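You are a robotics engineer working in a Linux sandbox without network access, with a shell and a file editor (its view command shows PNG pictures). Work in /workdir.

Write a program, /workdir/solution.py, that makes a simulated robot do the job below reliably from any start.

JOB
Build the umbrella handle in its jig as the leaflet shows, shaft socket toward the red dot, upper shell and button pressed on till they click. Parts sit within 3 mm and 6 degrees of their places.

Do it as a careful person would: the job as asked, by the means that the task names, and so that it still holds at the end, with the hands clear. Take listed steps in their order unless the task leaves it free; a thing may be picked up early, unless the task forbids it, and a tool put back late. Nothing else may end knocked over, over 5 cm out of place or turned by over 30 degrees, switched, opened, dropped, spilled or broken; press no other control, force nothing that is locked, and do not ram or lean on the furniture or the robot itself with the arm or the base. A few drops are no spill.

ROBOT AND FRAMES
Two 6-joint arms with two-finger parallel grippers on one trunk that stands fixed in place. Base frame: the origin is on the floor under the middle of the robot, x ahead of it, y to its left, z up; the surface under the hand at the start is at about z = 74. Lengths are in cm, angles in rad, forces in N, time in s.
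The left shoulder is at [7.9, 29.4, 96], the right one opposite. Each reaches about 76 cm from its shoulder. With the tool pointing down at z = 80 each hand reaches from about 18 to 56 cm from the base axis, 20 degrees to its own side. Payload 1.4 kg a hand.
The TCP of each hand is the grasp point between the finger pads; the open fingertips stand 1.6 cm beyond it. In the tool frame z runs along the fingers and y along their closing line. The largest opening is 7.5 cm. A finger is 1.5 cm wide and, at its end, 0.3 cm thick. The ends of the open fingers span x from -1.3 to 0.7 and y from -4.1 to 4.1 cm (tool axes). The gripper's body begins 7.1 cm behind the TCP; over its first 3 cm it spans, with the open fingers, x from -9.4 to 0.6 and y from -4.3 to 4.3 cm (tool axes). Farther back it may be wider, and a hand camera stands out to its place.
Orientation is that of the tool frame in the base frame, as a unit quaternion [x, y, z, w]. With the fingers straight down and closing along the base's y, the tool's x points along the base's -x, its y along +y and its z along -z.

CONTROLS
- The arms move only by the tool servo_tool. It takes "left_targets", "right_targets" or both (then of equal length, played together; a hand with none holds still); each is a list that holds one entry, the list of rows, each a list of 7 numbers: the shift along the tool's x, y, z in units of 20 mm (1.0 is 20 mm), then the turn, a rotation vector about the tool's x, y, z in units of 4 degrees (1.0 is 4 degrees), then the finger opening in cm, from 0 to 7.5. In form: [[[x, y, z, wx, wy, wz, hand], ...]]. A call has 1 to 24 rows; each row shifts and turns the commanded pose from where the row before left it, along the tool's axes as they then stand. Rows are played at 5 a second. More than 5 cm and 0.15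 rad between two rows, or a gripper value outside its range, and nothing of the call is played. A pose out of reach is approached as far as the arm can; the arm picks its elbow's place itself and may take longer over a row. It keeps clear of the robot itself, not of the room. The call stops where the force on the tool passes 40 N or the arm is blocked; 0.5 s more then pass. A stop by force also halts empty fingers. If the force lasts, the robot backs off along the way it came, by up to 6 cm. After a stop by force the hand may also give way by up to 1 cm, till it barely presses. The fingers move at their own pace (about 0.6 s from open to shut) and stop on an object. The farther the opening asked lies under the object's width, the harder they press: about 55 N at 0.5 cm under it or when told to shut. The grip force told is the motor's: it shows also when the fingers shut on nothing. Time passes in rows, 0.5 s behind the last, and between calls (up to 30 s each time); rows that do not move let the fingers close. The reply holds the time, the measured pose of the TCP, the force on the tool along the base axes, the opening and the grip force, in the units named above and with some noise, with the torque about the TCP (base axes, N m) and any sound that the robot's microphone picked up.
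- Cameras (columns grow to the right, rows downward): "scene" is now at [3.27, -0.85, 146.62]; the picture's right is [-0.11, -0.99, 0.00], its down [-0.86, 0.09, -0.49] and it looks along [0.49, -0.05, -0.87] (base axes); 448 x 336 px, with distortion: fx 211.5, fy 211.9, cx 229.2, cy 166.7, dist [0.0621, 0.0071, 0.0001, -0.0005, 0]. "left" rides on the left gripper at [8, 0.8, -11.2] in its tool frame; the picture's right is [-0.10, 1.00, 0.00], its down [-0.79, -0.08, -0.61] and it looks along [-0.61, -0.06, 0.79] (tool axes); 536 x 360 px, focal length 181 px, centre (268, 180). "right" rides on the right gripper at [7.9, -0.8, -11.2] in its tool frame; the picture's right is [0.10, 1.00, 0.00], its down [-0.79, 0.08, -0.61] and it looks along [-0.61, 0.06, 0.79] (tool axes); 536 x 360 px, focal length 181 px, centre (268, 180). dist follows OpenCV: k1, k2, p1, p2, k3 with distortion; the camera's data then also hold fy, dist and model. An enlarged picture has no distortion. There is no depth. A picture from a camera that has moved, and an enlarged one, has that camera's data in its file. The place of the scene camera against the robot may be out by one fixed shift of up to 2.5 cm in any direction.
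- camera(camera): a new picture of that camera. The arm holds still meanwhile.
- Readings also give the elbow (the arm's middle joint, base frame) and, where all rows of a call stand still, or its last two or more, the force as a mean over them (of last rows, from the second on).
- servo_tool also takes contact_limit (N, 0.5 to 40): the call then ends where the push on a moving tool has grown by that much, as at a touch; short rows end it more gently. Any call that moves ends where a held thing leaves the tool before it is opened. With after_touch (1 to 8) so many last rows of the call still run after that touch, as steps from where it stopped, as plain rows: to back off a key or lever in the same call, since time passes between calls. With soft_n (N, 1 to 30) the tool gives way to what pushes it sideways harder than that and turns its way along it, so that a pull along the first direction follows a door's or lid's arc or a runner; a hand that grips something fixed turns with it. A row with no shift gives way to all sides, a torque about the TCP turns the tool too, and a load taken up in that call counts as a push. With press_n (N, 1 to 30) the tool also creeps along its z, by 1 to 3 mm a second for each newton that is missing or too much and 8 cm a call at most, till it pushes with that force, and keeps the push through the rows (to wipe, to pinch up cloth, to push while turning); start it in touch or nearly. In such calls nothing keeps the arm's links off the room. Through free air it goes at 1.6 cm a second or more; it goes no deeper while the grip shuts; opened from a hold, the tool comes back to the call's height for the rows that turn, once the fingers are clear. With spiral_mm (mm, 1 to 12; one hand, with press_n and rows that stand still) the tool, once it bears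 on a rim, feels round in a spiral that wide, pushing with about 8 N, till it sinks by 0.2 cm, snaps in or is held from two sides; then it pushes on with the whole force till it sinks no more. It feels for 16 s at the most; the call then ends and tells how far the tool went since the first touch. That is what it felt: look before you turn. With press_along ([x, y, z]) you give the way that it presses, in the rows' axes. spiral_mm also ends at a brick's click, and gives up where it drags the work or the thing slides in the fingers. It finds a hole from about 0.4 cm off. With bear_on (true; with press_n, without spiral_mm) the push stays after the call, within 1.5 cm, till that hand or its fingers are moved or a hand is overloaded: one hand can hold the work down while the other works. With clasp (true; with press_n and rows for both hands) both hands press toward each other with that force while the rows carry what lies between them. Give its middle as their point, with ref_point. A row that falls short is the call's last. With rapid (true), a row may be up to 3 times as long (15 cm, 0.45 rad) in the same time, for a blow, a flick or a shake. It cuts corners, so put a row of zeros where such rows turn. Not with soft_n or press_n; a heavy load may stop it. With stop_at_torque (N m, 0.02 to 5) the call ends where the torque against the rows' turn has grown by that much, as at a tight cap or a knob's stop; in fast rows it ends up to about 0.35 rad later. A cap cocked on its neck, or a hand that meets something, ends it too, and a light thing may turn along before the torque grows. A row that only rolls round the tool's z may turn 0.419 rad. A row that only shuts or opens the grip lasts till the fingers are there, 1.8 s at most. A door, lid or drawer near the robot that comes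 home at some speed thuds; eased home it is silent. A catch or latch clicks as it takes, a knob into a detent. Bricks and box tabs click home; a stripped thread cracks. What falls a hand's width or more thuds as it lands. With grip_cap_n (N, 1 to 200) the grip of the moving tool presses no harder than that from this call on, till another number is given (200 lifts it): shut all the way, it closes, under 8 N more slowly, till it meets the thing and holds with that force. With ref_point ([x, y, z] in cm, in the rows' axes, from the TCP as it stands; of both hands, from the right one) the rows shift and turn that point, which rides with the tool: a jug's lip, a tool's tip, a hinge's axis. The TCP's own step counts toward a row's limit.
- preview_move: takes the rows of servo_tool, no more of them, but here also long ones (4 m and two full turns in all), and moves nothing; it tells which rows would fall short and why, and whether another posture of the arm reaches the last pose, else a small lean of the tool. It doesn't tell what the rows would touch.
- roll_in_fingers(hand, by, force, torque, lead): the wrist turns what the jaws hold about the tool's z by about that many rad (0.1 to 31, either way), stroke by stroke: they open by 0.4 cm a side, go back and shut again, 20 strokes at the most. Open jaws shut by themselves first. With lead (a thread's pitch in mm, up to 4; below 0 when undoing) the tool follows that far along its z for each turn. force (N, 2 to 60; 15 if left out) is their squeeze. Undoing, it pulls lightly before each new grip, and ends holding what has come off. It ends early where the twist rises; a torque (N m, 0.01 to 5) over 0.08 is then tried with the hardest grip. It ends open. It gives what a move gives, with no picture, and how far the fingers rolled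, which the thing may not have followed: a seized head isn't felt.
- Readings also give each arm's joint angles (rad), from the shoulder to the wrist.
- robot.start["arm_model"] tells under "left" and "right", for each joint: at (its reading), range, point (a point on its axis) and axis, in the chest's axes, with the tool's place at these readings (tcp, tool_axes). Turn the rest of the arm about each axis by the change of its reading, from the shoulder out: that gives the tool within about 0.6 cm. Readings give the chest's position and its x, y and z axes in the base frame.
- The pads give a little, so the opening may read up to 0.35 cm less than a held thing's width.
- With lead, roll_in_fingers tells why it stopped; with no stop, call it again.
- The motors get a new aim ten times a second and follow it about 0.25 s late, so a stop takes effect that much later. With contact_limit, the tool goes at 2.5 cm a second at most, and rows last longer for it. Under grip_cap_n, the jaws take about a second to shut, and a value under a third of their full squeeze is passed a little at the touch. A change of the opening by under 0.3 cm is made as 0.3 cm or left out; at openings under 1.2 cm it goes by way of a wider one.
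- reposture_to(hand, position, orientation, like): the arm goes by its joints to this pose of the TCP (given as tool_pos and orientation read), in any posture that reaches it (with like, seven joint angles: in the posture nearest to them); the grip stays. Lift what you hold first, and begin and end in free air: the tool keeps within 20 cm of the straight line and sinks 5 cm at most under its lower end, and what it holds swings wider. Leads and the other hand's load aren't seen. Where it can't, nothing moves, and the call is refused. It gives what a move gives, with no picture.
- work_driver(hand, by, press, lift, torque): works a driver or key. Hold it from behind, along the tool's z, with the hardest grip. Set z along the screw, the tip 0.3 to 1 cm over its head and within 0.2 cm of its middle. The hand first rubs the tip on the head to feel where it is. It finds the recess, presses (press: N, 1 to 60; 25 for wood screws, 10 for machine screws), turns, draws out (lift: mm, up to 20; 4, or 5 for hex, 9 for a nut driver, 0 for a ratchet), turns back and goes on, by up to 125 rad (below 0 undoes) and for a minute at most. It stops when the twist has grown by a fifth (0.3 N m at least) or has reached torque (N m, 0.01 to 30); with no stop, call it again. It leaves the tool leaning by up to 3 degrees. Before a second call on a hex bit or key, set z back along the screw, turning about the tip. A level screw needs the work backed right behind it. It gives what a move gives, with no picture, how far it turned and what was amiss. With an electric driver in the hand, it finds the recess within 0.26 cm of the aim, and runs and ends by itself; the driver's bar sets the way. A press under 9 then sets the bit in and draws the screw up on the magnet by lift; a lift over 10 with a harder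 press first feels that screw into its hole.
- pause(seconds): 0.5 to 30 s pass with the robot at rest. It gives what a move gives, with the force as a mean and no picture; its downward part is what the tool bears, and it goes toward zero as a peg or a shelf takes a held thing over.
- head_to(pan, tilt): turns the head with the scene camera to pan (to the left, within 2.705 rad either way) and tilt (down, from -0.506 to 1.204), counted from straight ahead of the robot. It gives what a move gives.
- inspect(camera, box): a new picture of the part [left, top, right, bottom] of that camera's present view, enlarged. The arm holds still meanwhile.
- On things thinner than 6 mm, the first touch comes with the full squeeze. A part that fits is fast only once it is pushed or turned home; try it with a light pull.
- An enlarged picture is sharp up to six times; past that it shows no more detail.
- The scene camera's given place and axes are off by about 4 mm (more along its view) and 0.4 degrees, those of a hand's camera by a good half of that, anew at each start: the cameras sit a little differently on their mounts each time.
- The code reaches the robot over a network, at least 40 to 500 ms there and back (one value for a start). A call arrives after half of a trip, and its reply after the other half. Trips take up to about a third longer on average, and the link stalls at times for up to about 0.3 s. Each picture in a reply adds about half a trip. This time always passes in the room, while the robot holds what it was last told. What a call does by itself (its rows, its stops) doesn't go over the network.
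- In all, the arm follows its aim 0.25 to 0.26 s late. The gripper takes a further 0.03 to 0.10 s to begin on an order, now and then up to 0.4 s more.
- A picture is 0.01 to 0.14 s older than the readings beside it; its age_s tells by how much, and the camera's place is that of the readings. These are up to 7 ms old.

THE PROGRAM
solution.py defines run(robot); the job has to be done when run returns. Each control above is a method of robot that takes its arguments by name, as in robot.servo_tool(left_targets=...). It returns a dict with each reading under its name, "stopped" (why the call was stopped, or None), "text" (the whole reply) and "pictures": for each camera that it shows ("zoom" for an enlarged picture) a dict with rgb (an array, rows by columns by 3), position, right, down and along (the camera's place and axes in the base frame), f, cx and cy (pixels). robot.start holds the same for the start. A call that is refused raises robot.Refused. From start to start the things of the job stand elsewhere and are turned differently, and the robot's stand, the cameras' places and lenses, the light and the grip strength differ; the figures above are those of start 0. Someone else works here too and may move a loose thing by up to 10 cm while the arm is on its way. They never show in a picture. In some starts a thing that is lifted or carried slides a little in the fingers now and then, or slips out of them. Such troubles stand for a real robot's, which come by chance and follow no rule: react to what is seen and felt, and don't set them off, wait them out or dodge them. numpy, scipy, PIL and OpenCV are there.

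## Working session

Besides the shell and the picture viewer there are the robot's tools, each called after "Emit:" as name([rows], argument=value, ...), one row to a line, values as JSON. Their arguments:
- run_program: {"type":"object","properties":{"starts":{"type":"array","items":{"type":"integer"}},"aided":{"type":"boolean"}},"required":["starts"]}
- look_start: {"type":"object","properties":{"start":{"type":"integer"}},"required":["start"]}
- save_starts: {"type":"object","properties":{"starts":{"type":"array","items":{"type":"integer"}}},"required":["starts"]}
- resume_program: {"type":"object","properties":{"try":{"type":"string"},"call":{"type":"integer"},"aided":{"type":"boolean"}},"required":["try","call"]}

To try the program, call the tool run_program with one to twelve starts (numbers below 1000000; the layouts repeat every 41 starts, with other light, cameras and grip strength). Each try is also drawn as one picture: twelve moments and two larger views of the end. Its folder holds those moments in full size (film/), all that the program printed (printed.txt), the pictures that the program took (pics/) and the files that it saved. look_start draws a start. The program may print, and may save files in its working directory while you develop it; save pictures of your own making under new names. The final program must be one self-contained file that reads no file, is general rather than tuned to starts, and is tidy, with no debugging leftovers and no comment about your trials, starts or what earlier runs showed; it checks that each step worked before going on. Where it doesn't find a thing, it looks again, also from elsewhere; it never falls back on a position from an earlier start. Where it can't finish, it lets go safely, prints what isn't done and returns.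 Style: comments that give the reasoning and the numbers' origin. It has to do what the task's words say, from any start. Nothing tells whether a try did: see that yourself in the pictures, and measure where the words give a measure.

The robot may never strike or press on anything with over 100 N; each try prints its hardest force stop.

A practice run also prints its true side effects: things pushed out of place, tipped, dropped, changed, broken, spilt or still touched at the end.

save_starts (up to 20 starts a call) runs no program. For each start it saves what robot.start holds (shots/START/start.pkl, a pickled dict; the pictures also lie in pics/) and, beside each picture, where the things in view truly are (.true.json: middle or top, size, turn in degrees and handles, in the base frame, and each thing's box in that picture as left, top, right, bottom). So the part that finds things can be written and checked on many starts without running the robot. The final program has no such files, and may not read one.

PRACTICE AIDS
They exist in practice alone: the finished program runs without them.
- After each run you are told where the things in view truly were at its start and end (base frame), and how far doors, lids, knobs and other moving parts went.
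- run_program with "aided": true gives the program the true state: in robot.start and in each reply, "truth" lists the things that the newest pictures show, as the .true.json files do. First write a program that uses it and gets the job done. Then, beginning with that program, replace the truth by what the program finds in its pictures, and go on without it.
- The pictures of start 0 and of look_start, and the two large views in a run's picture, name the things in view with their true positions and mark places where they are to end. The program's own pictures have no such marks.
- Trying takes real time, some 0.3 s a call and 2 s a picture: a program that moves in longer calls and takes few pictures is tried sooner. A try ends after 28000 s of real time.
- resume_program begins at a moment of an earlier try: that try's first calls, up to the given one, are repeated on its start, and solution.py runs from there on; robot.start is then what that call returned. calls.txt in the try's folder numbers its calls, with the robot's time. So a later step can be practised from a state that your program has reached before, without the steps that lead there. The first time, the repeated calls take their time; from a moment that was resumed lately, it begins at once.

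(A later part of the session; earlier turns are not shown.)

```bash
cd /workdir; cat src/75_plans.py
```

```text
# ----------------------------------------------------------------------------
# Plans: which arm takes a part and how, and whether it needs a stop on the way
# ----------------------------------------------------------------------------

# How much wider than a part the fingers open to take it, and at least to let it go.
PICK_SPARE, RELEASE_SPARE = 1.4, 0.5
# The gripper's body meets the table when it leans beyond -25 degrees, its camera beyond 48.
PITCHES = np.radians(np.arange(-20, 46, 5))
# In the planner's costs, 1 is a mild drawback and 10 is barely possible.
STOP_COST, NO_WAY = 5, 50.0


class Hold:
    """An arm's hand on a part: its pose, the pinch's middle and the way out, in the part's frame."""

    def __init__(self, cost, arm, hand, centre, width, back, grip=None):
        self.cost, self.arm, self.hand = cost, arm, hand
        self.centre, self.width, self.back, self.grip = centre, width, back, grip


def repeats_of(part):
    """The turns about z that leave a part looking the same."""
    count = part.turns or 24
    return np.array([turn(z=2 * np.pi * i / count) for i in range(count)])


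def sight_cost(step, hold):
    """How badly the hand's camera would see the part go in: hidden shell, or a flat view."""
    hand, camera = step.seat @ hold.hand, hold.arm.camera.local[:3, 3]
    points = apply(inverse(hand), LOWER.point[::20])
    hits = [shape.first_hit(camera - Y * side * hold.width / 2, points - camera)
            for side, shape in FINGERS.items()]
    # Distance is what a camera tells worst; from above, that error does no harm.
    flat = np.linalg.norm(unit(hand[:3, :3] @ camera)[:2])
    return 4 * np.mean(np.min(hits, 0) < 1) + 4 * flat ** 2


def finger_skin(hands, openings):
    """Points on both fingers for each of these hand poses."""
    wide = np.broadcast_to(openings, len(hands))[:, None, None] * Y / 2
    points = np.concatenate([(FINGER_POINTS + wide) * (1, side, 1) for side in (1, -1)], 1)
    return points @ hands[:, :3, :3].transpose(0, 2, 1) + hands[:, None, :3, 3]


def headroom(hands, openings):
    """The z of the lowest point of the fingers and the hand's body for each hand pose."""
    up = hands[:, 2, :3]
    fingers = (up[:, ::2] @ FINGER_POINTS[:, ::2].T
               - np.abs(up[:, 1:2]) * (FINGER_POINTS[:, 1] + np.reshape(openings, (-1, 1)) / 2))
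    balls = up @ HAND_BALLS[:, :3].T - HAND_BALLS[:, 3] + 0.3
    return hands[:, 2, 3] + np.minimum(fingers.min(1), balls.min(1))


def least_lean(part, hand, width):
    """The part's pose over a table, as upright and low as this hand on it allows, and how awkward that is.

    Let go at up to 25 degrees, even the block still falls on its foot: it tips at 35.
    """
    for lean in np.radians([0, 8, 16, 25, 40, 60, 90, 180]):
        turns = np.array([turn(*lean * np.array([x, y, 0])) for x, y in circle(0, 0, 1, 16)])
        turns[:, 2, 3] = -(turns[:, 2, :3] @ part.corners.T).min(1)
        drops = np.maximum(0, 0.1 - headroom(turns @ hand, width + RELEASE_SPARE))
        if drops.min() <= 0.6 * (lean == 0):
            break
    return raised(turns[drops.argmin()], drops.min()), lean + 2 * (lean > 0.5) + 0.5 * drops.min()


class Planner:
    def __init__(self, room):
        self.room, self.chance = room, np.random.default_rng(0)
        # Where the hands were each time that the present step went wrong; the next try should differ.
        self.mishaps = []

    def rate(self, arm, hands, openings, skip, pressing=False):
        """The cost of each hand pose; infinite if it cannot be had."""
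        joints, reached = arm.solve(hands)
        costs = np.full(len(hands), np.inf)
        if reached.any():
            reached[reached] = arm.solve(raised(hands[reached], 3.0), joints[reached])[1]
        if reached.any():
            openings = np.broadcast_to(openings, len(hands))[reached]
            gaps = self.room.clearance(arm, joints[reached], openings, skip=skip, mind_other=False)
            costs[reached] = np.where(gaps > 0.03, arm.chain.strain(joints[reached])
                                      + 8 * np.maximum(0, 0.6 - gaps), np.inf)
            if pressing:
                costs[reached] += arm.chain.softness(joints[reached])
        for poses in self.mishaps:
            # Poses count as alike within 6 cm and 20 degrees.
            costs += 3 * np.exp(-np.sum(((hands - poses[arm]) / (0.5, 0.5, 0.5, 6)) ** 2, (1, 2)))
        return costs

    def holds(self, step, where, placing):
        """For each arm, grip, side and pitch, the best hold on the part at where."""
        repeats, found = repeats_of(step.part), []
        flips = (0, np.pi) if step.part.turns == 1 else (0,)
        for arm, grip in itertools.product(self.room.arms, step.grips):
            kinds = list(itertools.product(flips, PITCHES))
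            hands = np.array([repeats @ grip.hand(*kind) for kind in kinds])
            costs = self.rate(arm, raised(where @ hands.reshape(-1, 4, 4), grip.lift * placing),
                              grip.width + (RELEASE_SPARE if placing else PICK_SPARE),
                              [self.room.things[step.part]], placing and step.clicks).reshape(len(kinds), -1)
            for (_, pitch), row, choices in zip(kinds, costs, hands):
                # Leaning by 15 degrees sets the pads squarest on a part.
                found.append(Hold(row.min() + 2 * (pitch - 0.26) ** 2, arm, choices[row.argmin()],
                                  (grip.x, 0, step.part.middle[2]), grip.width, Z, grip))
        return found

    def loose_holds(self, arm, thing, count=20000):
        """Holds that will do to fetch a far, leaning or tumbled part, found by random trial."""
        part, chance = thing.part, self.chance
        picks = chance.integers(len(PINCHES[part]), size=count)
        centres, lines, widths = (np.array(column)[picks] for column in zip(*PINCHES[part]))
        closing = unit(lines + chance.normal(size=(count, 3)) * chance.choice([0.02, 0.25], (count, 1)))
        askew = np.arccos(np.sum(closing * lines, 1).clip(0, 1))
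        closing *= chance.choice([1, -1], (count, 1))
        level = unit(np.cross(closing, -thing.pose[2, :3]))
        pitch = chance.uniform(-0.45, 1.05, (count, 1))
        along = np.cos(pitch) * np.cross(level, closing) - np.sin(pitch) * level
        across = np.cross(closing, along)
        # The spot of the pad that meets the pinch, and how far that is from the pad's rim.
        pad_x, pad_z = chance.uniform(-0.4, 0.5, count), 1.5 - 0.7 * chance.random(count) ** 1.5
        margin = np.min([0.6 - pad_x, 1.6 - pad_z, 0.7 * (pad_x - pad_z + 2.06)], 0)
        hands = np.tile(np.eye(4), (count, 1, 1))
        hands[:, :3] = np.stack([across, closing, along,
                                 centres - pad_x[:, None] * across - pad_z[:, None] * along], 2)
        costs = 1 + 12 * askew + 12 * np.maximum(0, 0.5 - margin)
        good = np.flatnonzero(askew < 0.5)
        good = good[headroom(thing.pose @ hands[good], widths[good] + PICK_SPARE) > self.room.level + 0.12]
        good = good[arm.solve(thing.pose @ hands[good])[1]][:3000] if len(good) else good
        # The open fingers must pass the part, and the pinch be the first that they close on.
        for back, spare in ((0, 0.1 + 2 * askew), *((back, PICK_SPARE) for back in (0, 0.7, 1.5, 3))):
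            skin = finger_skin(hands[good] @ shift(z=-back), (widths + spare)[good])
            good = good[part.gap(skin, 0.1).min(1) > 0.03]
        if not len(good):
            return []
        costs[good] += self.rate(arm, thing.pose @ hands[good], widths[good] + PICK_SPARE, [thing])
        # A tumbled part needs a hand that lets it be set upright.
        good = good[np.argsort(costs[good] + 6 * np.maximum(0, along[good, 2] + 0.6))[:200]]
        return [Hold(costs[i] + 6 * least_lean(part, hands[i], widths[i])[1], arm, hands[i],
                     centres[i], widths[i], -along[i]) for i in good]

    def elbow_room(self, thing):
        """Maps how far each place is from the other things, the clutter and the table's edge."""
        room = self.room
        charts = [room.inland, room.clutter] + [TableView.distance_to(other.part, other.pose)
                                                for other in room.things.values() if other.seen and other is not thing]
        return np.min(charts, 0)

    def best_stop(self, step, hold, hand, onward):
        """Where to set the part down from this hand on it, for one of the onward holds to take it up.

        Returns the cost and the part's pose there, before its lean.
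        """
        room, part, thing = self.room, step.part, self.room.things[step.part]
        stance = least_lean(part, hand, hold.width)[0]
        space = np.minimum(room.free + 0.5, self.elbow_room(thing))
        places = TableView.GRID[::13, ::13][space[::13, ::13] > 2]
        if not len(places):
            return np.inf, None
        turns = np.array([turn(z=yaw) for yaw in np.radians(np.arange(0, 360, 20))])
        rims = part.point[::8] @ turns[:, :2, :3].transpose(0, 2, 1) + places[:, None, None]
        margins = TableView.lookup(space, rims.reshape(-1, 2)).reshape(rims.shape[:3]).min(2)
        # 1.5 cm round the part are needed, 3 are welcome.
        crowded = np.where(margins > 1.5, np.maximum(0, 3 - margins), np.inf)
        for each in (thing, room.things[JIG]):
            crowded += 0.02 * np.linalg.norm(places - each.pose[:2, 3], axis=1)[:, None]
        chosen = np.argsort(crowded.min(1))[:70]
        spots = np.vstack([shift(*places[i], room.level) @ turns for i in chosen])
        costs = crowded[chosen].ravel() + self.rate(hold.arm, spots @ stance @ hand, hold.width + PICK_SPARE, [thing])
        later = np.full(len(spots), NO_WAY)
        for each in onward:
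            later = np.minimum(later, each.cost + self.rate(each.arm, spots @ each.hand,
                                                            each.width + PICK_SPARE, [thing]))
        # It can be taken up by any of its like sides.
        later = later.reshape(len(spots) // 18, part.turns or 18, -1)
        costs += np.broadcast_to(later.min(1, keepdims=True), later.shape).ravel()
        return costs.min(), spots[costs.argmin()]

    def is_too_far(self, thing, hold):
        """Whether a part had better be drawn nearer than taken with this hold, if there is one."""
        away = min(np.linalg.norm(thing.pose[:2, 3] - arm.chain.foot) for arm in self.room.arms)
        if away < 55 or tilt_of(thing.pose) > 0.1:
            return False
        if hold is None or (hold.cost > 7 and len(self.mishaps) > 1):
            return True
        return hold.arm.solve((thing.pose @ hold.hand)[None])[0][0, Chain.ELBOW] < 0.78

    def drag(self, thing):
        """How to draw a far part nearer with the shut fingertips: arm, hand at its top, and the way."""
        corners = apply(thing.pose, thing.part.corners)
        face = corners[corners[:, 2] > corners[:, 2].max() - 0.1]
        top = face.mean(0)
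        arm = min(self.room.arms, key=lambda arm: np.linalg.norm(top[:2] - arm.chain.foot))
        outward = turn(z=np.arctan2(*(top[:2] - arm.chain.foot)[::-1]))
        edge = ((face - top) @ outward[:3, 0]).max()
        hands = np.array([outward @ turn(z=yaw) @ turn(y=np.pi - lean) @ turn(z=roll) for yaw, lean, roll in np.radians(
            list(itertools.product((-15, 0, 15), range(20, 66, 3), range(-90, 91, 15))))])
        tips = finger_skin(hands, 0)
        lowest = tips[np.arange(len(tips)), tips[..., 2].argmin(1)]
        # Past the far edge the tips hook the part; on its top they slip by half of the way.
        for reach in (edge + 0.8, edge + 0.3, 0.6 * edge, 0):
            hands[:, :3, 3] = top + reach * outward[:3, 0] - lowest
            costs = self.rate(arm, hands, 0, [thing])
            if np.isfinite(costs.min()):
                break
        ways = [apply(outward @ turn(z=aside), (-length, 0, 0))
                for length in (7, 4) for aside in np.radians([0, 20, -20, 40, -40, 60, -60])]
        space = self.elbow_room(thing)
        for way in ways if np.isfinite(costs.min()) else ():
            track = np.linspace(0, 1, 8)[:, None] * way
            gaps = TableView.lookup(space, (corners + track[:, None]).reshape(-1, 3)).reshape(8, -1).min(1)
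            hand = hands[costs.argmin()]
            if (gaps.min() >= min(gaps[0], 0.6)
                    and np.isfinite(self.rate(arm, np.array([shift(*at) @ hand for at in track]), 0, [thing])).all()):
                return arm, hand, way
        return None

    def seating_holds(self, step):
        holds = self.holds(step, self.room.seat_of(step), True)
        for hold in holds:
            hold.cost += sight_cost(step, hold)
        return holds

    @staticmethod
    def best_few(holds):
        """The cheapest hold for each arm, width and side of the part; three at the most."""
        kinds = {}
        for hold in sorted(holds, key=lambda hold: hold.cost):
            if np.isfinite(hold.cost):
                kinds.setdefault((hold.arm, hold.width, hold.hand[0, 0] + hold.hand[1, 0] > 0), hold)
        return list(kinds.values())[:3]

    def plan(self, step):
        """The hold to take the part with, and the holds to go on with if it needs a stop; or None."""
        thing = self.room.things[step.part]
        picks, places = self.holds(step, thing.pose, False), self.seating_holds(step)
        pick, place = min(zip(picks, places), key=lambda pair: pair[0].cost + pair[1].cost)
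        best, onward = (pick.cost + place.cost, pick, None), self.best_few(places)
        if min(hold.cost for hold in picks) > 5:
            picks += [hold for arm in self.room.arms for hold in self.loose_holds(arm, thing)]
        for hold in self.best_few(picks) if onward else ():
            if hold.cost + STOP_COST + onward[0].cost < best[0]:
                cost = hold.cost + STOP_COST + self.best_stop(step, hold, hold.hand, onward)[0]
                best = min(best, (cost, hold, onward), key=lambda option: option[0])
        return best[1:] if best[0] < NO_WAY else (None, None)
```

```bash
cd /workdir; sed -n 1,330p src/80_job.py
```

```text
# ----------------------------------------------------------------------------
# The job
# ----------------------------------------------------------------------------

GRIP_FORCE = 40
# Push fits go home under 6 to 30 N; the robot stops a move at 40.
PRESS_FORCE = 32
# Where to aim when a part has come to rest on a rim: along and across the
# camera's line of sight, which is the less certain way, about the play apart.
PECKS = [(0, 0), (0.1, 0), (-0.1, 0), (0.2, 0), (-0.2, 0), (0, 0.1), (0, -0.1)]
# A part sits if it is this near to its seat: cm sideways, cm up, rad. The job allows
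# 0.3 cm and 6 degrees; a part that is caught on a rib is 0.7 cm up or leans by over 10.
SITS = np.array([0.25, 0.3, np.radians(5)])
ATTEMPTS = 15


class Job:
    def __init__(self, robot):
        self.room = Room(robot)
        self.arms, self.things = self.room.arms, self.room.things
        self.planner = Planner(self.room)
        # shaken: a hand has been at the jig since the shell was last found in its place.
        self.done, self.shaken = set(), False
        # The views that the present step's searches have used; a new search should differ.
        self.views = []

    # ---- Finding the things

    def survey(self):
        room = self.room
        unsure = [arm for arm in self.arms if not room.calibrate(arm)]
        for arm in self.arms:
            room.park(arm)
        # There is another background behind the fingers now.
        for arm in unsure:
            room.calibrate(arm)
        room.find_jig()
        room.find_leaflet()
        for part in (LOWER, UPPER, BUTTON, EYE, BLOCK, CATCH, SOCKET, SPRING):
            room.find(room.scene, room.overview, part)
        room.chart()
        for arm in self.arms:
            self.learn_errors(arm)
        room.chart()
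        # A part that has not been seen could be run over.
        for step in STEPS:
            if not self.things[step.part].seen:
                self.search(step.part)

    def misses_jig(self, arm, distance, elevations, used):
        """Takes the arm's camera to a new view of the jig; true if it fails to show where it is expected."""
        room, jig = self.room, self.things[JIG]
        return room.go_and_see([arm], jig.pose[:3, 3], distance, elevations, used) and not room.look(arm.camera, jig)

    def learn_errors(self, arm):
        """Three views of the jig tell the errors of an arm's joints, and the head's; each has two tries."""
        used = []
        for distance, elevations in ((30, (60, 75)), (25, (55, 70)), (23, (45, 60))):
            if self.misses_jig(arm, distance, elevations, used):
                self.misses_jig(arm, distance, elevations, used)

    def scan(self, part, place, reach=10):
        """Searches round a place with a hand's camera."""
        room = self.room
        target = np.r_[place[:2], room.level]
        arm = room.go_and_see(self.arms, target, 24, (45, 60, 75, 88), self.views)
        if arm is None:
            return False
        picture = room.snap(arm.camera, target + np.c_[circle(0, 0, reach, 8), np.zeros(8)], 1)
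        if room.find(arm.camera, picture, part, fallen=True):
            return True
        jig = self.things[JIG]
        if np.linalg.norm(jig.pose[:3, 3] - target) < reach + 2 and room.look(arm.camera, jig):
            return room.find_on_jig(arm.camera, room.snap(arm.camera, apply(jig.pose, JIG.corners), 0.5), part)
        return False

    def search(self, part):
        """Looks where the part last was, then with the head, then all over with the hands; true if found."""
        room, thing, jig = self.room, self.things[part], self.things[JIG].pose[:3, 3]
        last = thing.pose[:3, 3] if thing.parent else jig
        if thing.parent and self.scan(part, last):
            return True
        for arm in self.arms:
            room.park(arm)
        room.take_overview()
        # From that far a letter on a box can pass for a small part, so the head only gives a hint.
        hints = [thing.pose[:3, 3]] if room.find(room.scene, room.overview, part, True, 0.5) else []
        thing.seen = False
        # Places 13 cm apart; those that the head does not see well come first.
        grid = TableView.GRID[40::65, ::65].reshape(-1, 2)
        grid = grid[TableView.lookup(room.inland, grid) > -4]
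        grid = grid[np.argsort(np.linalg.norm(grid - last[:2], axis=1) + 3 * TableView.lookup(room.free, grid))]
        return any(self.scan(part, place) for place in (*hints, last, jig, jig, *grid, *hints, *grid))

    # ---- Checking

    def sight(self, arm, thing, least):
        """Measures a part on the table, which the hand may have brushed."""
        if not self.room.look(arm.camera, thing, least):
            thing.loosen(np.repeat((0.25, 0.05), 3))
            thing.seen = self.room.look(arm.camera, thing, 0.7)
            if not thing.seen:
                raise Trouble(f'the {thing.part.name} is not where it was')

    def check_hold(self, arm, picture=None):
        """Measures how the part sits in the fingers; it may have slid since the last look."""
        room, thing = self.room, arm.held
        if arm.gap < arm.hold.width - 0.6:
            raise Trouble(f'the {thing.part.name} has left the fingers')
        for doubt, least in ((0.01 if picture else 0.03, 0.68), (0.15, 0.68), (0.3, 0.6)):
            thing.loosen(np.repeat((doubt, 0.7 * doubt), 3))
            if room.observe(arm.camera, picture, thing, least) if picture else room.look(arm.camera, thing, least):
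                return
        raise Trouble(f'the {thing.part.name} does not show in the fingers')

    def watch(self, arm, step):
        """Measures what the step's part goes onto, and the part itself if it is held.

        Returns the picture, or None if what it goes onto does not show.
        """
        room, shows = self.room, True
        points = np.vstack([apply(self.things[part].pose, part.corners) for part in (step.part, LOWER)])
        picture = room.snap(arm.camera, points, 0.4)
        base = self.things[step.base]
        if step.part is UPPER:
            # It hides the lower shell, and the jig round them tells as much.
            room.observe(arm.camera, picture, self.things[JIG], 0.5)
            room.observe(arm.camera, picture, base, 0.5)
        elif not room.observe(arm.camera, picture, base, 0.5):
            base.loosen(np.repeat((0.15, 0.02), 3))
            shows = room.look(arm.camera, base, 0.55)
        if arm.held:
            self.check_hold(arm, picture)
        return picture if shows else None

    def misfit(self, step):
        """How far the part is off its seat, in shares of what is allowed."""
        part, off = step.part, inverse(self.room.seat_of(step)) @ self.things[step.part].pose
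        miss = apply(off, part.middle) - part.middle
        angle = tilt_of(off)
        if part.turns:
            angle = np.linalg.norm(rot_vector((off @ repeats_of(part))[:, :3, :3]), axis=1).min()
        return np.max(np.array([np.linalg.norm(miss[:2]), abs(miss[2]), angle]) / SITS)

    def check_seat(self, step, arm):
        """Whether a part that should be in its seat is: seen from where the hand is, then from two more sides."""
        room, thing, used = self.room, self.things[step.part], []
        seat = step.seat @ min(repeats_of(step.part), key=lambda repeat: np.linalg.norm(
            (room.seat_of(step) @ repeat - thing.pose)[:3, :3]))
        found, pictures = False, 0
        for view in range(3):
            if view or arm is None:
                arm = room.go_and_see(self.arms, room.seat_of(step)[:3, 3], 19, (55, 70, 85), used) or arm
            if arm is None:
                break
            room.look(arm.camera, self.things[JIG])
            picture = self.watch(arm, step)
            if not picture:
                continue
            pictures += 1
            for spread in ((0.08, 0.08, 0.15, 0.04, 0.04, 0.04), (0.25, 0.25, 0.45, 0.2, 0.2, 0.2)):
                if found:
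                    thing.loosen(np.multiply(spread, 0.4))
                else:
                    thing.restart(self.things[step.base], seat, spread)
                if room.observe(arm.camera, picture, thing, 0.68):
                    found = True
                    break
            if found and self.misfit(step) < 1:
                return True
        if not pictures:
            raise Trouble(f'the {step.base.name} does not show in its place')
        thing.seen = found
        return False

    # ---- Taking and letting go

    def pick(self, thing, hold):
        room, arm, name = self.room, hold.arm, thing.part.name

        def goal(back=0.0):
            return thing.pose @ shift(*back * hold.back) @ hold.hand

        room.park(room.other(arm))
        room.travel(arm, goal(4.0))
        arm.grip(hold.width + PICK_SPARE)
        room.let_slide(thing, 0.2, 0.05)
        self.sight(arm, thing, 0.65)
        if room.is_reversed(arm.camera, thing):
            raise Trouble(f'the {name} lies the other way round')
        arm.move(goal(2.0), pace=0.5)
        self.sight(arm, thing, 0.65)
        arm.move(goal(0.2), pace=0.5)
        for _ in range(5):
            self.sight(arm, thing, 0.55)
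            miss = (goal() - arm.pose)[:3, 3]
            if np.all(np.abs(miss) < (0.13, 0.13, 0.08)):
                break
            arm.glide(shift(*0.8 * miss) @ arm.aim)
        arm.grip(max(hold.width - 1.0, 0), grip_cap_n=GRIP_FORCE)
        if not -0.4 < arm.gap - hold.width < (0.2 if hold.grip else 0.9):
            room.let_slide(thing, 0.4, 0.2)
            raise Trouble(f'the fingers did not close on the {name}')
        thing.hand_over(arm)
        arm.held, arm.hold = thing, hold
        # The jaws have drawn it to their middle and may have turned it.
        thing.local = shift(y=-apply(thing.local, hold.centre)[1]) @ thing.local
        thing.loosen(np.repeat((0.05, 0.03) if hold.grip else (0.15, 0.15), 3))
        arm.rise(1.5)
        self.check_hold(arm)

    def let_go(self, arm):
        """Opens the fingers as wide as there is room for, and lifts the hand off."""
        openings = np.minimum(arm.gap + np.array([RELEASE_SPARE, 1.1, PICK_SPARE]), arm.OPEN)
        gaps = self.room.clearance(arm, np.tile(arm.joints, (3, 1)), openings, mind_other=False)
        arm.grip(openings[np.flatnonzero(gaps >= min(gaps[0], 0.15))[-1]])
        if arm.gap < arm.opening - 0.15:
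            # The tips bear on the shell's walls from inside, and would lift it.
            arm.grip(arm.gap - 0.3)
        if arm.held:
            arm.held.hand_over(self.room.table)
        arm.held = None
        arm.rise(3.0)

    def set_down(self, step, arm, onward):
        """Puts the held part on bare table, where one of the onward holds can take it."""
        room, thing = self.room, arm.held

        def goal(height):
            hand = inverse(thing.local)
            return raised(spot, height) @ least_lean(step.part, hand, arm.hold.width)[0] @ hand

        cost, spot = self.planner.best_stop(step, arm.hold, inverse(thing.local), onward)
        if np.isinf(cost):
            raise Trouble(f'no place to set the {step.part.name} down')
        room.travel(arm, goal(1.8))
        thing.loosen(np.repeat((0.1, 0.1), 3))
        room.look(arm.camera, thing)
        arm.move(goal(0.8), pace=0.5)
        bottom = goal(-0.3)
        self.lower(arm, lambda: bottom, 0.6)
        spot[:2, 3] = thing.pose[:2, 3]
        self.let_go(arm)
        room.lay_down(thing, spot, 0.3)
        thing.seen = room.look(arm.camera, thing, 0.65)

    def draw_near(self, thing, arm, hand, way):
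        """Drags a part over the table with the shut fingertips."""
        room, on_part = self.room, inverse(thing.pose) @ hand
        room.park(room.other(arm))
        room.travel(arm, raised(hand, 3.0))
        arm.grip(3.0)
        room.let_slide(thing, 0.2, 0.05)
        self.sight(arm, thing, 0.65)
        arm.grip(0, grip_cap_n=GRIP_FORCE)
        arm.move(raised(thing.pose @ on_part, 1.0), pace=0.5)
        self.lower(arm, lambda: raised(thing.pose @ on_part, -0.7), 0.7, lambda: room.look(arm.camera, thing))
        start = arm.pose
        # The arm sags less as it draws in, so the aim sinks to keep up the push.
        arm.glide(shift(*way[:2], -0.3) @ arm.aim, pace=0.3)
        room.lay_down(thing, shift(*(arm.pose - start)[:2, 3]) @ thing.pose, 0.8)
        arm.rise(3.0)
        arm.grip(4.0)
        thing.seen = room.look(arm.camera, thing, 0.65)

    # ---- Putting in

    def seating(self, step, arm):
        """The part's turn and the height to let go at that suit how it sits in the fingers."""
        thing, hold = arm.held, arm.hold
        options = list(itertools.product(repeats_of(step.part), (0, 0.1, 0.2, 0.3)))
        hands = np.array([self.room.seat_of(step) @ shift(z=hold.grip.lift + more) @ repeat @ inverse(thing.local)
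                          for repeat, more in options])
        costs = self.planner.rate(arm, hands, hold.width + RELEASE_SPARE, [thing])
        # A second choice should not turn the hand round over the shell.
        costs += [10 * more for _, more in options] + 0.2 * np.linalg.norm(hands[:, :3, 0] - arm.pose[:3, 0], axis=1)
        if np.isinf(costs.min()):
            raise Trouble(f'the {step.part.name} sits too badly in the fingers')
        repeat, more = options[costs.argmin()]
        return repeat, hold.grip.lift + more

    def place(self, step, arm):
        room, thing = self.room, arm.held

        def goal(height):
            return shift(*aside) @ room.seat_of(step) @ shift(z=height) @ repeat @ inverse(thing.local)

        aside = error = np.zeros(3)
        for _ in range(3):
            # If the part has slid on the way, the hand has to stand otherwise.
            repeat, lift = self.seating(step, arm)
            if np.linalg.norm(between(arm.pose, goal(step.entry + 1.6)) * np.repeat((1, 10), 3)) < 1.5:
                break
            room.travel(arm, goal(step.entry + 1.6))
            self.check_hold(arm)
        room.look(arm.camera, self.things[JIG])
        sight = unit((thing.pose - arm.camera.pose)[:3, 3])
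        axes = turn(z=np.arctan2(sight[1], sight[0]))[:3, :2]
        for peck in [PECKS[0]] * step.one_rim + PECKS:
            aside = error + axes @ peck
            if step.base is not JIG:
                room.let_slide(self.things[LOWER], 0.05, 0.01)
            # Lower down, the hand's shade may hide the shell; from here it has to show.
            if not self.watch(arm, step):
                raise Trouble(f'the {step.base.name} does not show in its place')
            arm.move(goal(step.entry + 0.7), pace=0.4)
            left = self.lower(arm, lambda: goal(lift), step.entry - lift, lambda: self.watch(arm, step))
            # Where there is but one rim, the height of the touch tells the error along the line of sight.
            surprise = np.clip(lift + left - step.entry, -0.35, 0.35) * step.one_rim
            if left and abs(surprise) > 0.07:
                error = error + sight * surprise / sight[2]
            elif left and self.sweep(arm, axes):
                left = self.lower(arm, lambda: goal(lift), np.inf)
            self.watch(arm, step)
            if arm.snapped or (not left and np.linalg.norm((goal(lift) - arm.pose)[:2, 3]) < 0.5):
                if step.base is JIG:
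                    # The shell's rounded foot can perch 1 mm up on an end stop; rubbed, it slides off.
                    self.lower(arm, lambda: goal(-0.6), np.inf)
                    self.sweep(arm, axes)
                return
            arm.rise(max(0, step.entry + 1.2 - (arm.pose - goal(0))[2, 3]))
            self.check_hold(arm)
        raise Trouble(f'the {step.part.name} does not go in')

    def lower(self, arm, goal, entry, watch=None):
        """Lowers the hand onto goal() in short steps; returns how far over it it is held up, or 0.

        From entry cm over the goal on, the part may touch what it has to pass.
        """
        lags, waits = [], 0
```

```bash
cd /workdir; sed -n 331,560p src/80_job.py
```

```text
        for _ in range(30):
            if watch and (arm.pose - goal())[2, 3] > entry - 0.2:
                watch()
            miss, twist = (goal() - arm.pose)[:3, 3], rot_vector(arm.pose[:3, :3].T @ goal()[:3, :3])
            above, lag = -miss[2] - entry, (arm.reading - arm.aim)[:3, 3]
            if miss[2] > -0.08:
                return 0.0
            # In free air the hand trails its aim by up to 4 mm; each one more is a push of 0.5 N.
            if above > 0.4 or not lags:
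                lags.append(np.clip(lag[2], 0, 0.4))
            if lag[2] > np.median(lags) + (1.2 if above > 0.4 else 0.6 if above > -0.35 else 0.9):
                break
            aside = 0.6 * miss[:2]
            # Against a wall the aim would run away, and the part would bind.
            aside[(np.abs(lag[:2]) > 0.5) & (aside * lag[:2] < 0)] = 0
            waiting = 0 < above < 0.45 and np.linalg.norm(miss[:2]) > 0.08 and waits < 4
            waits += waiting
            down = 0.0 if waiting else min(0.22 if above > -0.35 else 0.3, 0.05 - miss[2])
            arm.glide(shift(*aside, -down) @ arm.aim @ turn(*0.4 * twist * (above > 0)), rest=2)
        return -miss[2] * (miss[2] < -0.25)

    @staticmethod
    def sweep(arm, axes):
        """Rubs the part lightly over the rim that it rests on; true if it sinks in.

        The aim swings by up to 7 mm, of which the soft arm passes on about half.
        """
        height, middle = arm.reading[2, 3], raised(arm.aim, 0.35)
        for size in (0.45, 0.7):
            angles = np.arange(1, 19) * 2 * np.pi / 9
            asides = size * np.c_[np.sin(angles), 0.6 * np.sin(1.5 * angles)] @ axes.T
            arm.play([shift(*aside) @ middle for aside in asides] + [middle] * 2)
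            if arm.reading[2, 3] < height - 0.2:
                return True
        return False

    @staticmethod
    def press(arm, force):
        """Pushes down, by 2 N more each time, till a snap is heard or up to force; then eases off."""
        start, joints = arm.reading, arm.joints[None]
        for push in np.arange(2, 1.4 * force, 2):
            moved, aim = (arm.reading - start)[:3, 3], arm.chain.bearing_down(joints, push)[0]
            # A snap takes 0.2 cm and the arm bends by 0.025 cm a newton; more means that the fingers slide.
            sliding = np.linalg.norm(moved[:2]) > 0.45 or -moved[2] > 0.6 + 0.025 * push
            if arm.snapped or sliding or np.linalg.norm((aim - arm.reading)[:3, 3]) > Chain.MOST_LAG:
                break
            if arm.glide(aim, pace=0.4)[arm.side + '_mean force'][2] > force:
                break
        arm.glide(start, pace=0.6)

    def push_home(self, step):
        """Presses on a part that lies loosely in its place with the shut fingers; true if it clicks."""
        room, thing = self.room, self.things[step.part]
        corners = step.part.corners
        top = corners[corners[:, 2] > step.part.high[2] - 0.1].mean(0)
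        hands = np.array([Grip(top[0], 0, top[2], 0).hand(yaw, pitch)
                          for yaw in np.radians(np.arange(0, 360, 15)) for pitch in PITCHES])
        # The more upright the fingers, the less they slide.
        costs = np.array([self.planner.rate(arm, thing.pose @ hands, 0, [thing], True) + 8 * hands[:, 2, 2]
                          for arm in self.arms])
        if np.isinf(costs.min()):
            raise Trouble(f'no way to press on the {step.part.name}')
        arm, hand = self.arms[costs.min(1).argmin()], hands[costs.min(0).argmin()]
        room.park(room.other(arm))
        room.travel(arm, raised(thing.pose @ hand, 2.5))
        room.look(arm.camera, self.things[JIG])
        arm.grip(0, grip_cap_n=GRIP_FORCE)
        arm.move(raised(thing.pose @ hand, 0.9), pace=0.4)
        self.lower(arm, lambda: raised(thing.pose @ hand, -0.8), 0.8, lambda: room.look(arm.camera, self.things[JIG]))
        # A part that only has to slide in gets a light push.
        self.press(arm, PRESS_FORCE if step.clicks else 5)
        arm.rise(2.5)
        arm.grip(4.0)
        return arm.snapped if step.clicks else self.check_seat(step, arm)

    # ---- The steps

    def advance(self, step):
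        """Does the next thing that brings the part toward its seat; true once it is there."""
        thing = self.things[step.part]
        lost = not thing.seen
        if lost and not self.search(step.part):
            raise Lost(f'the {step.part.name} is nowhere in sight')
        if self.shaken and step.base is LOWER and not (step.part is UPPER and self.misfit(step) < 8):
            self.review(STEPS[:STEPS.index(step) if step.part is UPPER else 1])
        self.shaken = False
        if lost and self.misfit(step) < 4:
            return self.settle(step, None)
        if step.part in REVERSIBLE and thing.pose[:3, 2] @ (-0.7, 0, 1) < 0:
            # Its upper side is then the one that a hand reaches more easily.
            thing.turn_over(shift(*step.part.middle) @ turn(x=np.pi) @ shift(*-step.part.middle))
        hold, onward = self.planner.plan(step)
        drag = self.planner.is_too_far(thing, hold) and self.planner.drag(thing)
        if drag:
            self.draw_near(thing, *drag)
            return False
        if hold is None:
            thing.seen = False
            raise Trouble(f'no way to take the {step.part.name} to its place')
        arm = hold.arm
        self.pick(thing, hold)
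        if onward:
            self.set_down(step, arm, onward)
            return False
        self.shaken = True
        self.place(step, arm)
        if step.clicks:
            self.press(arm, step.clicks)
        self.let_go(arm)
        if not self.settle(step, arm):
            raise Trouble(f'the {step.part.name} does not sit')
        self.shaken = False
        return True

    def has_clicked(self, step):
        return step.clicks and any(arm.snapped for arm in self.arms)

    def settle(self, step, arm):
        """Checks a part that lies in or near its seat, and pushes it home if that is all it lacks."""
        sits = self.check_seat(step, arm)
        if self.has_clicked(step) or (sits and not step.clicks):
            return True
        return self.things[step.part].seen and self.misfit(step) < 2.2 and self.push_home(step)

    def recover(self, step):
        """After a mishap: gets the hands clear, and sets down what one of them still holds."""
        for arm in self.arms:
            thing = arm.held
            if thing:
                # A stop halts the fingers; only when they have shut again does their gap tell.
                arm.glide(arm.aim, rest=5)
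            if thing and arm.gap < arm.hold.width - 0.6:
                thing.hand_over(self.room.table)
                arm.held, thing.seen = None, False
            elif arm.snapped if thing else arm.gap > arm.opening + 0.3:
                # A part that has clicked home would take the whole handle up with it.
                self.let_go(arm)
            if arm.pose[2, 3] < self.room.level + 8:
                arm.rise(2.5)
            if arm.held:
                self.set_down(step, arm, self.planner.best_few(self.planner.seating_holds(step)))

    def recheck_arms(self):
        """A mishap may come of a false picture that has spoiled an arm's errors; the jig, being fixed, tells."""
        for arm in [arm for arm in self.arms if not self.room.is_parked(arm)]:
            if all(self.misses_jig(arm, 25, (55, 70), self.views) for _ in range(2)):
                arm.forget()
                self.learn_errors(arm)

    def install(self, step):
        troubled, self.planner.mishaps, self.views = False, [], []
        for arm in self.arms:
            arm.snapped = False
        for _ in range(ATTEMPTS):
            try:
                if troubled:
                    self.recover(step)
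                    self.recheck_arms()
                troubled = False
                if self.has_clicked(step) or self.advance(step):
                    self.done.add(step)
                    return
            except Trouble as trouble:
                print(f'{step.part.name}: {trouble}')
                troubled = True
                self.planner.mishaps.append({arm: arm.pose for arm in self.arms})
        raise Lost(f'the {step.part.name} would not go into its place')

    def build(self):
        try:
            self.survey()
        except Trouble as trouble:
            print(f'looking round: {trouble}')
            self.survey()
        for step in STEPS:
            # The upper shell will hide all else, so that gets a last look first.
            self.shaken |= step.part is UPPER
            self.install(step)

    def review(self, steps):
        """Looks over the parts of these steps, and puts back any that has shifted."""
        arm = self.room.go_and_see(self.arms, self.things[LOWER].pose[:3, 3], 19, (70, 85), [])
        for step in steps:
            # The catch hides the spring, but sits at its height only on top of it.
            if step.part is not SPRING and not self.check_seat(step, arm):
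                self.done.discard(step)
                self.install(step)
                arm = None

    def finish(self):
        """Leaves the hands empty and clear."""
        for arm in self.arms:
            try:
                if arm.held:
                    self.recover(next(step for step in STEPS if step.part is arm.held.part))
            except Trouble:
                # With nowhere better to go, the part is let down where it is till it touches.
                bottom = raised(arm.pose, self.room.level - arm.pose[2, 3])
                self.lower(arm, lambda: bottom, 0)
                self.let_go(arm)
        for arm in self.arms:
            self.room.park(arm)


def run(robot):
    job = Job(robot)
    for stage in (job.build, job.finish):
        try:
            stage()
        except Exception as trouble:
            # Whatever has ended the work, the hands still have to be emptied and cleared.
            print(f'Giving up: {trouble}')
    missing = [step.part.name for step in STEPS if step not in job.done]
    print('Not in place: ' + ', '.join(missing) if missing else 'The handle is built.')
```

```bash
cd /workdir; cat src/60_arms.py
```

```text
# ----------------------------------------------------------------------------
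# Arms
# ----------------------------------------------------------------------------

class Trouble(Exception):
    """A step did not go as planned, and is worth another try."""


class Lost(Exception):
    """The job cannot go on."""


def nearest_rotation(matrix):
    return Rotation.from_matrix(matrix).as_matrix()


def camera_pose(picture):
    axes = np.c_[picture['right'], picture['down'], picture['along']]
    return pose(nearest_rotation(axes), picture['position'])


def raised(poses, height):
    return shift(z=height) @ poses


class Chain:
    """An arm's six joints after the robot's own model; works on many postures at once."""

    ELBOW, ROLL = 2, 5
    # The elbow is straight at 0.24 rad. Within 0.3 rad of that, a newton along the arm
    # hardly shows at the motors: the hand shakes, and friction passes for a large force.
    LEAST_BEND = 0.54
    # N m for each rad that a motor trails its aim, as the force readings tell.
    STIFFNESS = np.array([80, 80, 80, 12, 12, 12])
    # The robot takes an arm that is 10 cm off its aim for blocked.
    MOST_LAG = 9.9

    def __init__(self, model, chest):
        self.real = [i for i, axis in enumerate(model['axis']) if any(axis)]
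        self.at = np.array(model['at'])[self.real]
        self.low, self.high = np.array(model['range'])[self.real].T
        self.low[self.ELBOW] = 0.3
        self.points = apply(chest, np.array(model['point'])[self.real])
        self.axes = unit(np.array(model['axis'])[self.real]) @ chest[:3, :3].T
        self.home = chest @ pose(nearest_rotation(np.transpose(model['tool_axes'])), model['tcp'])
        self.foot = self.points[0, :2]

    def forward(self, joints):
        """The tool's poses, and a point on each joint's axis and that axis."""
        moved = np.tile(np.eye(4), (len(joints), 1, 1))
        points, axes = [], []
        for point, axis, angles in zip(self.points, self.axes, (joints - self.at).T):
            points.append(moved[:, :3, :3] @ point + moved[:, :3, 3])
            axes.append(moved[:, :3, :3] @ axis)
            cross, angles = skew(axis), angles[:, None, None]
            step = np.tile(np.eye(4), (len(joints), 1, 1))
            step[:, :3, :3] += np.sin(angles) * cross + (1 - np.cos(angles)) * (cross @ cross)
            step[:, :3, 3] = point - step[:, :3, :3] @ point
            moved = moved @ step
        return moved @ self.home, np.stack(points, 1), np.stack(axes, 1)

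    def slopes(self, joints):
        """The tool's poses, and their motion in tool axes for a turn of each joint."""
        tools, points, axes = self.forward(joints)
        shifts = np.cross(axes, tools[:, None, :3, 3] - points)
        motion = np.concatenate([shifts @ tools[:, :3, :3], axes @ tools[:, :3, :3]], 2)
        return tools, motion.transpose(0, 2, 1)

    def solve(self, goals, joints=None):
        """Joint angles for these tool poses, and whether each is reached."""
        if joints is None:
            # From a middle posture with the tool down, turned and rolled toward the goal.
            away = goals[:, :2, 3] - self.foot
            bearing = np.arctan2(away[:, 1], away[:, 0])
            joints = np.tile([0, 0.5, 1.5, 1.0, np.pi / 2, 0], (len(goals), 1))
            joints[:, 0] = -bearing
            rest = np.linalg.inv(self.forward(joints)[0]) @ goals
            joints[:, self.ROLL] = -np.arctan2(rest[:, 1, 0] - rest[:, 0, 1], rest[:, 0, 0] + rest[:, 1, 1])
        joints = np.clip(np.broadcast_to(joints, (len(goals), 6)), self.low, self.high)
        # A radian counts as 20 cm, about the hand's length.
        scale = np.array([1, 1, 1, 20, 20, 20.0])
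        for _ in range(25):
            tools, motion = self.slopes(joints)
            rest = np.linalg.inv(tools) @ goals
            miss = np.c_[rest[:, :3, 3], rot_vector(rest[:, :3, :3])] * scale
            if np.abs(miss).max() < 1e-3:
                break
            across = motion.transpose(0, 2, 1) * scale
            step = np.linalg.solve(across @ across.transpose(0, 2, 1) + 0.1 * np.eye(6),
                                   across @ miss[..., None])[..., 0]
            step /= np.maximum(1, np.abs(step).max(1, keepdims=True) / 0.4)
            joints = np.clip(joints + step, self.low, self.high)
        return joints, np.abs(miss).max(1) < 0.02

    def strain(self, joints):
        """A cost that grows near the joints' ends and with a straight elbow."""
        spare = np.minimum(joints - self.low, self.high - joints)
        return (np.sum(np.maximum(0, 1 - spare / 0.2) ** 2, 1) * 4
                + np.maximum(0, (1.1, 0.85) - joints[:, [self.ELBOW]]) ** 2 @ (9, 60))

    def bearing_down(self, joints, push):
        """The aims with which the fingertips push straight down from these postures, with push N.

        An aim straight below them would also push sideways, up to as hard.
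        """
        tools, points, axes = self.forward(joints)
        tips = tools[:, None, :3] @ (0, 0, 1.4, 1)
        torques = np.sum(axes * np.cross(tips - points, (0, 0, -0.01 * push)), 2)
        return self.forward(np.clip(joints + torques / self.STIFFNESS, self.low + 0.03, self.high - 0.03))[0]

    def softness(self, joints):
        """A cost that grows where a push of 20 N needs an aim more than the greatest lag away."""
        lags = np.linalg.norm((self.bearing_down(joints, 20) - self.forward(joints)[0])[:, :3, 3], axis=1)
        return 0.4 * np.maximum(0, lags - self.MOST_LAG)

    def loads(self, joints):
        """Each joint's torque in N m from the weight beyond it, with guessed masses."""
        tools, points, axes = (each[0] for each in self.forward(joints[None]))
        masses = [(points[1:3].mean(0), 1.4), (points[2:4].mean(0), 1.0), (points[4], 0.45),
                  (points[5], 0.4), (apply(tools, (-4, 0, -10)), 0.6)]
        return np.array([sum(axes[i] @ np.cross(place - points[i], (0, 0, -0.098 * mass))
                             for place, mass in masses[max(i - 1, 0):]) for i in range(6)])


class Arm:
    """One arm: where its hand truly is, as a frame of the belief, and how to move it.

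    The joints stand off their readings by a fixed offset, by a give under
    weight and by a rest that changes with the posture.
    """

    OFFSET, GIVE, REST = 0.03, 0.003, 0.004
    SPREAD = np.repeat([OFFSET, GIVE, REST], 6)
    OPEN = 7.5

    def __init__(self, robot, belief, side):
        self.robot, self.belief, self.side = robot, belief, side
        start = robot.start
        chest = pose(nearest_rotation(np.transpose(start['chest axes'])), start['chest position'])
        self.chain = Chain(start['arm_model'][side], chest)
        self.errors, self.slot = np.zeros(18), belief.enrol(self, self.SPREAD)
        self.joints = np.array(start[side + '_joint angles'])[self.chain.real]
        self.read(start)
        self.aim, self.aim_known, self.opening = self.reading, True, self.OPEN
        mount = inverse(self.reading) @ camera_pose(start['pictures'][side])
        self.camera = Camera(self, mount, np.repeat([0.25, 0.003], 3), side, start)
        self.held, self.hold, self.snapped = None, None, False

    def read(self, reply):
        matrix = Rotation.from_quat(reply[self.side + '_orientation']).as_matrix()
        self.gap, self.angles, before = reply[self.side + '_finger_gap'], reply[self.side + '_joint angles'], self.joints
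        self.reading = pose(matrix, reply[self.side + '_tool_pos'])
        self.joints = self.chain.solve(self.reading[None], before)[0][0]
        # Even the least move takes up the gears' play anew.
        keep = 0.95 * np.exp(-np.linalg.norm(self.joints - before))
        self.errors[12:] *= keep
        rest = slice(self.slot.start + 12, self.slot.stop)
        self.belief.loosen(rest, np.full(6, self.REST * np.sqrt(1 - keep ** 2)), keep)

    def bend(self, joints):
        """The motion from read to true hand at these joint readings, and its slope."""
        by_error = np.hstack([np.eye(6), np.diag(self.chain.loads(joints)), np.eye(6)])
        tools, motion = self.chain.slopes(np.array([joints, joints + by_error @ self.errors]))
        return tools[1] @ inverse(tools[0]), motion[1] @ by_error

    def locate(self):
        bend, by_error = self.bend(self.joints)
        slope = np.zeros((6, len(self.belief.covariance)))
        slope[:, self.slot] = by_error
        return bend @ self.reading, slope

    @property
    def pose(self):
        return self.bend(self.joints)[0] @ self.reading

    def correct(self, step):
        self.errors += step

    def forget(self):
        self.errors[:] = 0
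        self.belief.loosen(self.slot, self.SPREAD, keep=0.0)

    def offsets(self):
        """How far the joints stand off their readings now; good to 2 mm for other postures."""
        return self.errors[:6] + self.errors[6:12] * self.chain.loads(self.joints) + self.errors[12:]

    def solve(self, goals, near=None):
        """Joint readings that put the hand truly at these poses, and whether each is reached."""
        off = self.offsets()
        joints, reached = self.chain.solve(goals, None if near is None else near + off)
        joints = joints - off
        reached &= np.all((joints > self.chain.low) & (joints < self.chain.high), 1)
        # With a little to spare for corrections.
        return joints, reached & (joints[:, Chain.ELBOW] > Chain.LEAST_BEND + 0.08)

    def as_read(self, goal, near=None):
        """What the readings will say when the hand is truly at goal."""
        joints = self.joints if near is None else near
        for _ in range(2):
            reading = inverse(self.bend(joints)[0]) @ goal
            joints = self.chain.solve(reading[None], joints)[0][0]
        if joints[Chain.ELBOW] < Chain.LEAST_BEND:
            raise Trouble(f'the {self.side} arm would have to stretch too far')
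        return reading

    def play(self, aims, openings=None, **options):
        """Aims at these poses in turn, one a row; returns the last reply."""
        rows = []
        for aim, self.opening in zip(aims, openings or [self.opening] * len(aims)):
            whole = between(self.aim, aim)
            # A row may shift by 5 cm and turn by 0.15 rad at the most.
            for left in range(int(max(np.linalg.norm(whole[:3]) / 4.5, np.linalg.norm(whole[3:]) / 0.14)), -1, -1):
                step = between(self.aim, aim) / (left + 1)
                self.aim = self.aim @ nudge(step)
                rows.append(np.r_[step[:3] / 2, np.degrees(step[3:]) / 4, self.opening].tolist())
        for first in range(0, len(rows), 24):
            reply = self.robot.servo_tool(**{self.side + '_targets': [rows[first:first + 24]]}, **options)
            self.read(reply)
            self.snapped |= 'snap' in reply['text']
            short = 'out of reach' in reply['text']
            if reply['stopped'] or short:
                # The robot has chosen its own aim, within a centimetre or two of the hand.
                self.aim, self.aim_known = self.reading, False
            if reply['stopped']:
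                raise Trouble(f"the {self.side} arm was stopped: {reply['stopped']}")
            if short and (first + 24 < len(rows) or np.linalg.norm((aims[-1] - self.aim)[:3, 3]) > 1.5):
                raise Trouble(f'the {self.side} arm fell short')
        return reply

    def reset_aim(self):
        """Rows only shift the robot's aim; after a stop this sets it outright. For free air only."""
        if self.aim_known:
            return
        try:
            self.read(self.robot.reposture_to(
                hand=self.side, position=self.aim[:3, 3].tolist(), like=list(self.angles),
                orientation=Rotation.from_matrix(self.aim[:3, :3]).as_quat().tolist()))
            self.aim_known = True
        except self.robot.Refused:
            # It is tried again at the next halt.
            pass

    def glide(self, aim, pace=0.8, rest=3):
        """Aims along a straight line at up to pace cm a row, then rests; the joints need a second."""
        step = between(self.aim, aim)
        count = int(np.ceil(max(np.linalg.norm(step[:3]), 20 * np.linalg.norm(step[3:]), 1e-3) / pace))
        aims = [self.aim @ nudge(step * (row + 1) / count) for row in range(count)]
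        return self.play(aims + [aim] * rest)

    def move(self, goal, **options):
        return self.glide(self.as_read(goal), **options)

    def rise(self, height):
        """Takes off any push and lifts the hand straight."""
        # The shoulder starts late, which would draw the hand 2 mm inward.
        outward = unit(self.reading[:2, 3] - self.chain.foot)
        self.glide(shift(*0.2 * outward, 0.4) @ self.reading, rest=0)
        self.glide(raised(self.aim, height), pace=0.6)

    def grip(self, opening, **options):
        """Changes the opening gently. The aim goes to where the hand is, so that it stays there."""
        steps = np.linspace(min(self.gap, self.OPEN), opening, 2 + int(abs(opening - self.gap) / 1.5))
        openings = [*steps[1:], opening, opening, opening]
        return self.play([raised(self.reading, 0.15)] * len(openings), openings, **options)

    def fingers(self):
        """Both fingers as (shape, pose in the hand)."""
        return [(shape, shift(y=side * self.gap / 2)) for side, shape in FINGERS.items()]


class Camera(Frame):
    """A camera as a frame of the belief; table is the bare table's colour as it sees it."""

    def __init__(self, arm_or_head, mount, spread, name, start):
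        super().__init__(arm_or_head.belief, arm_or_head, mount, spread)
        lens = start['pictures'][name]
        self.name, self.f, self.centre = name, lens['f'], np.array([lens['cx'], lens['cy']])
        self.size = np.array(lens['rgb'].shape[1::-1])
        self.table = commonest_colour(lens['rgb'][::4, ::4])

    def box(self, points, margin):
        """The least box that shows these points with a margin in cm, at most six times enlarged."""
        seen = apply(inverse(self.pose), points)
        if seen[:, 2].min() < 1:
            return None
        pixels = self.f * seen[:, :2] / seen[:, 2:] + self.centre
        middle = (pixels.min(0) + pixels.max(0)) / 2
        span = np.ptp(pixels, axis=0) + 2 * margin * self.f / seen[:, 2].mean()
        size = self.size * np.clip((span / self.size).max(), 1 / 5.9, 1)
        corner = np.clip(middle - size / 2, 0, self.size - size)
        return [int(value) for value in (*corner, *(corner + size))]
```

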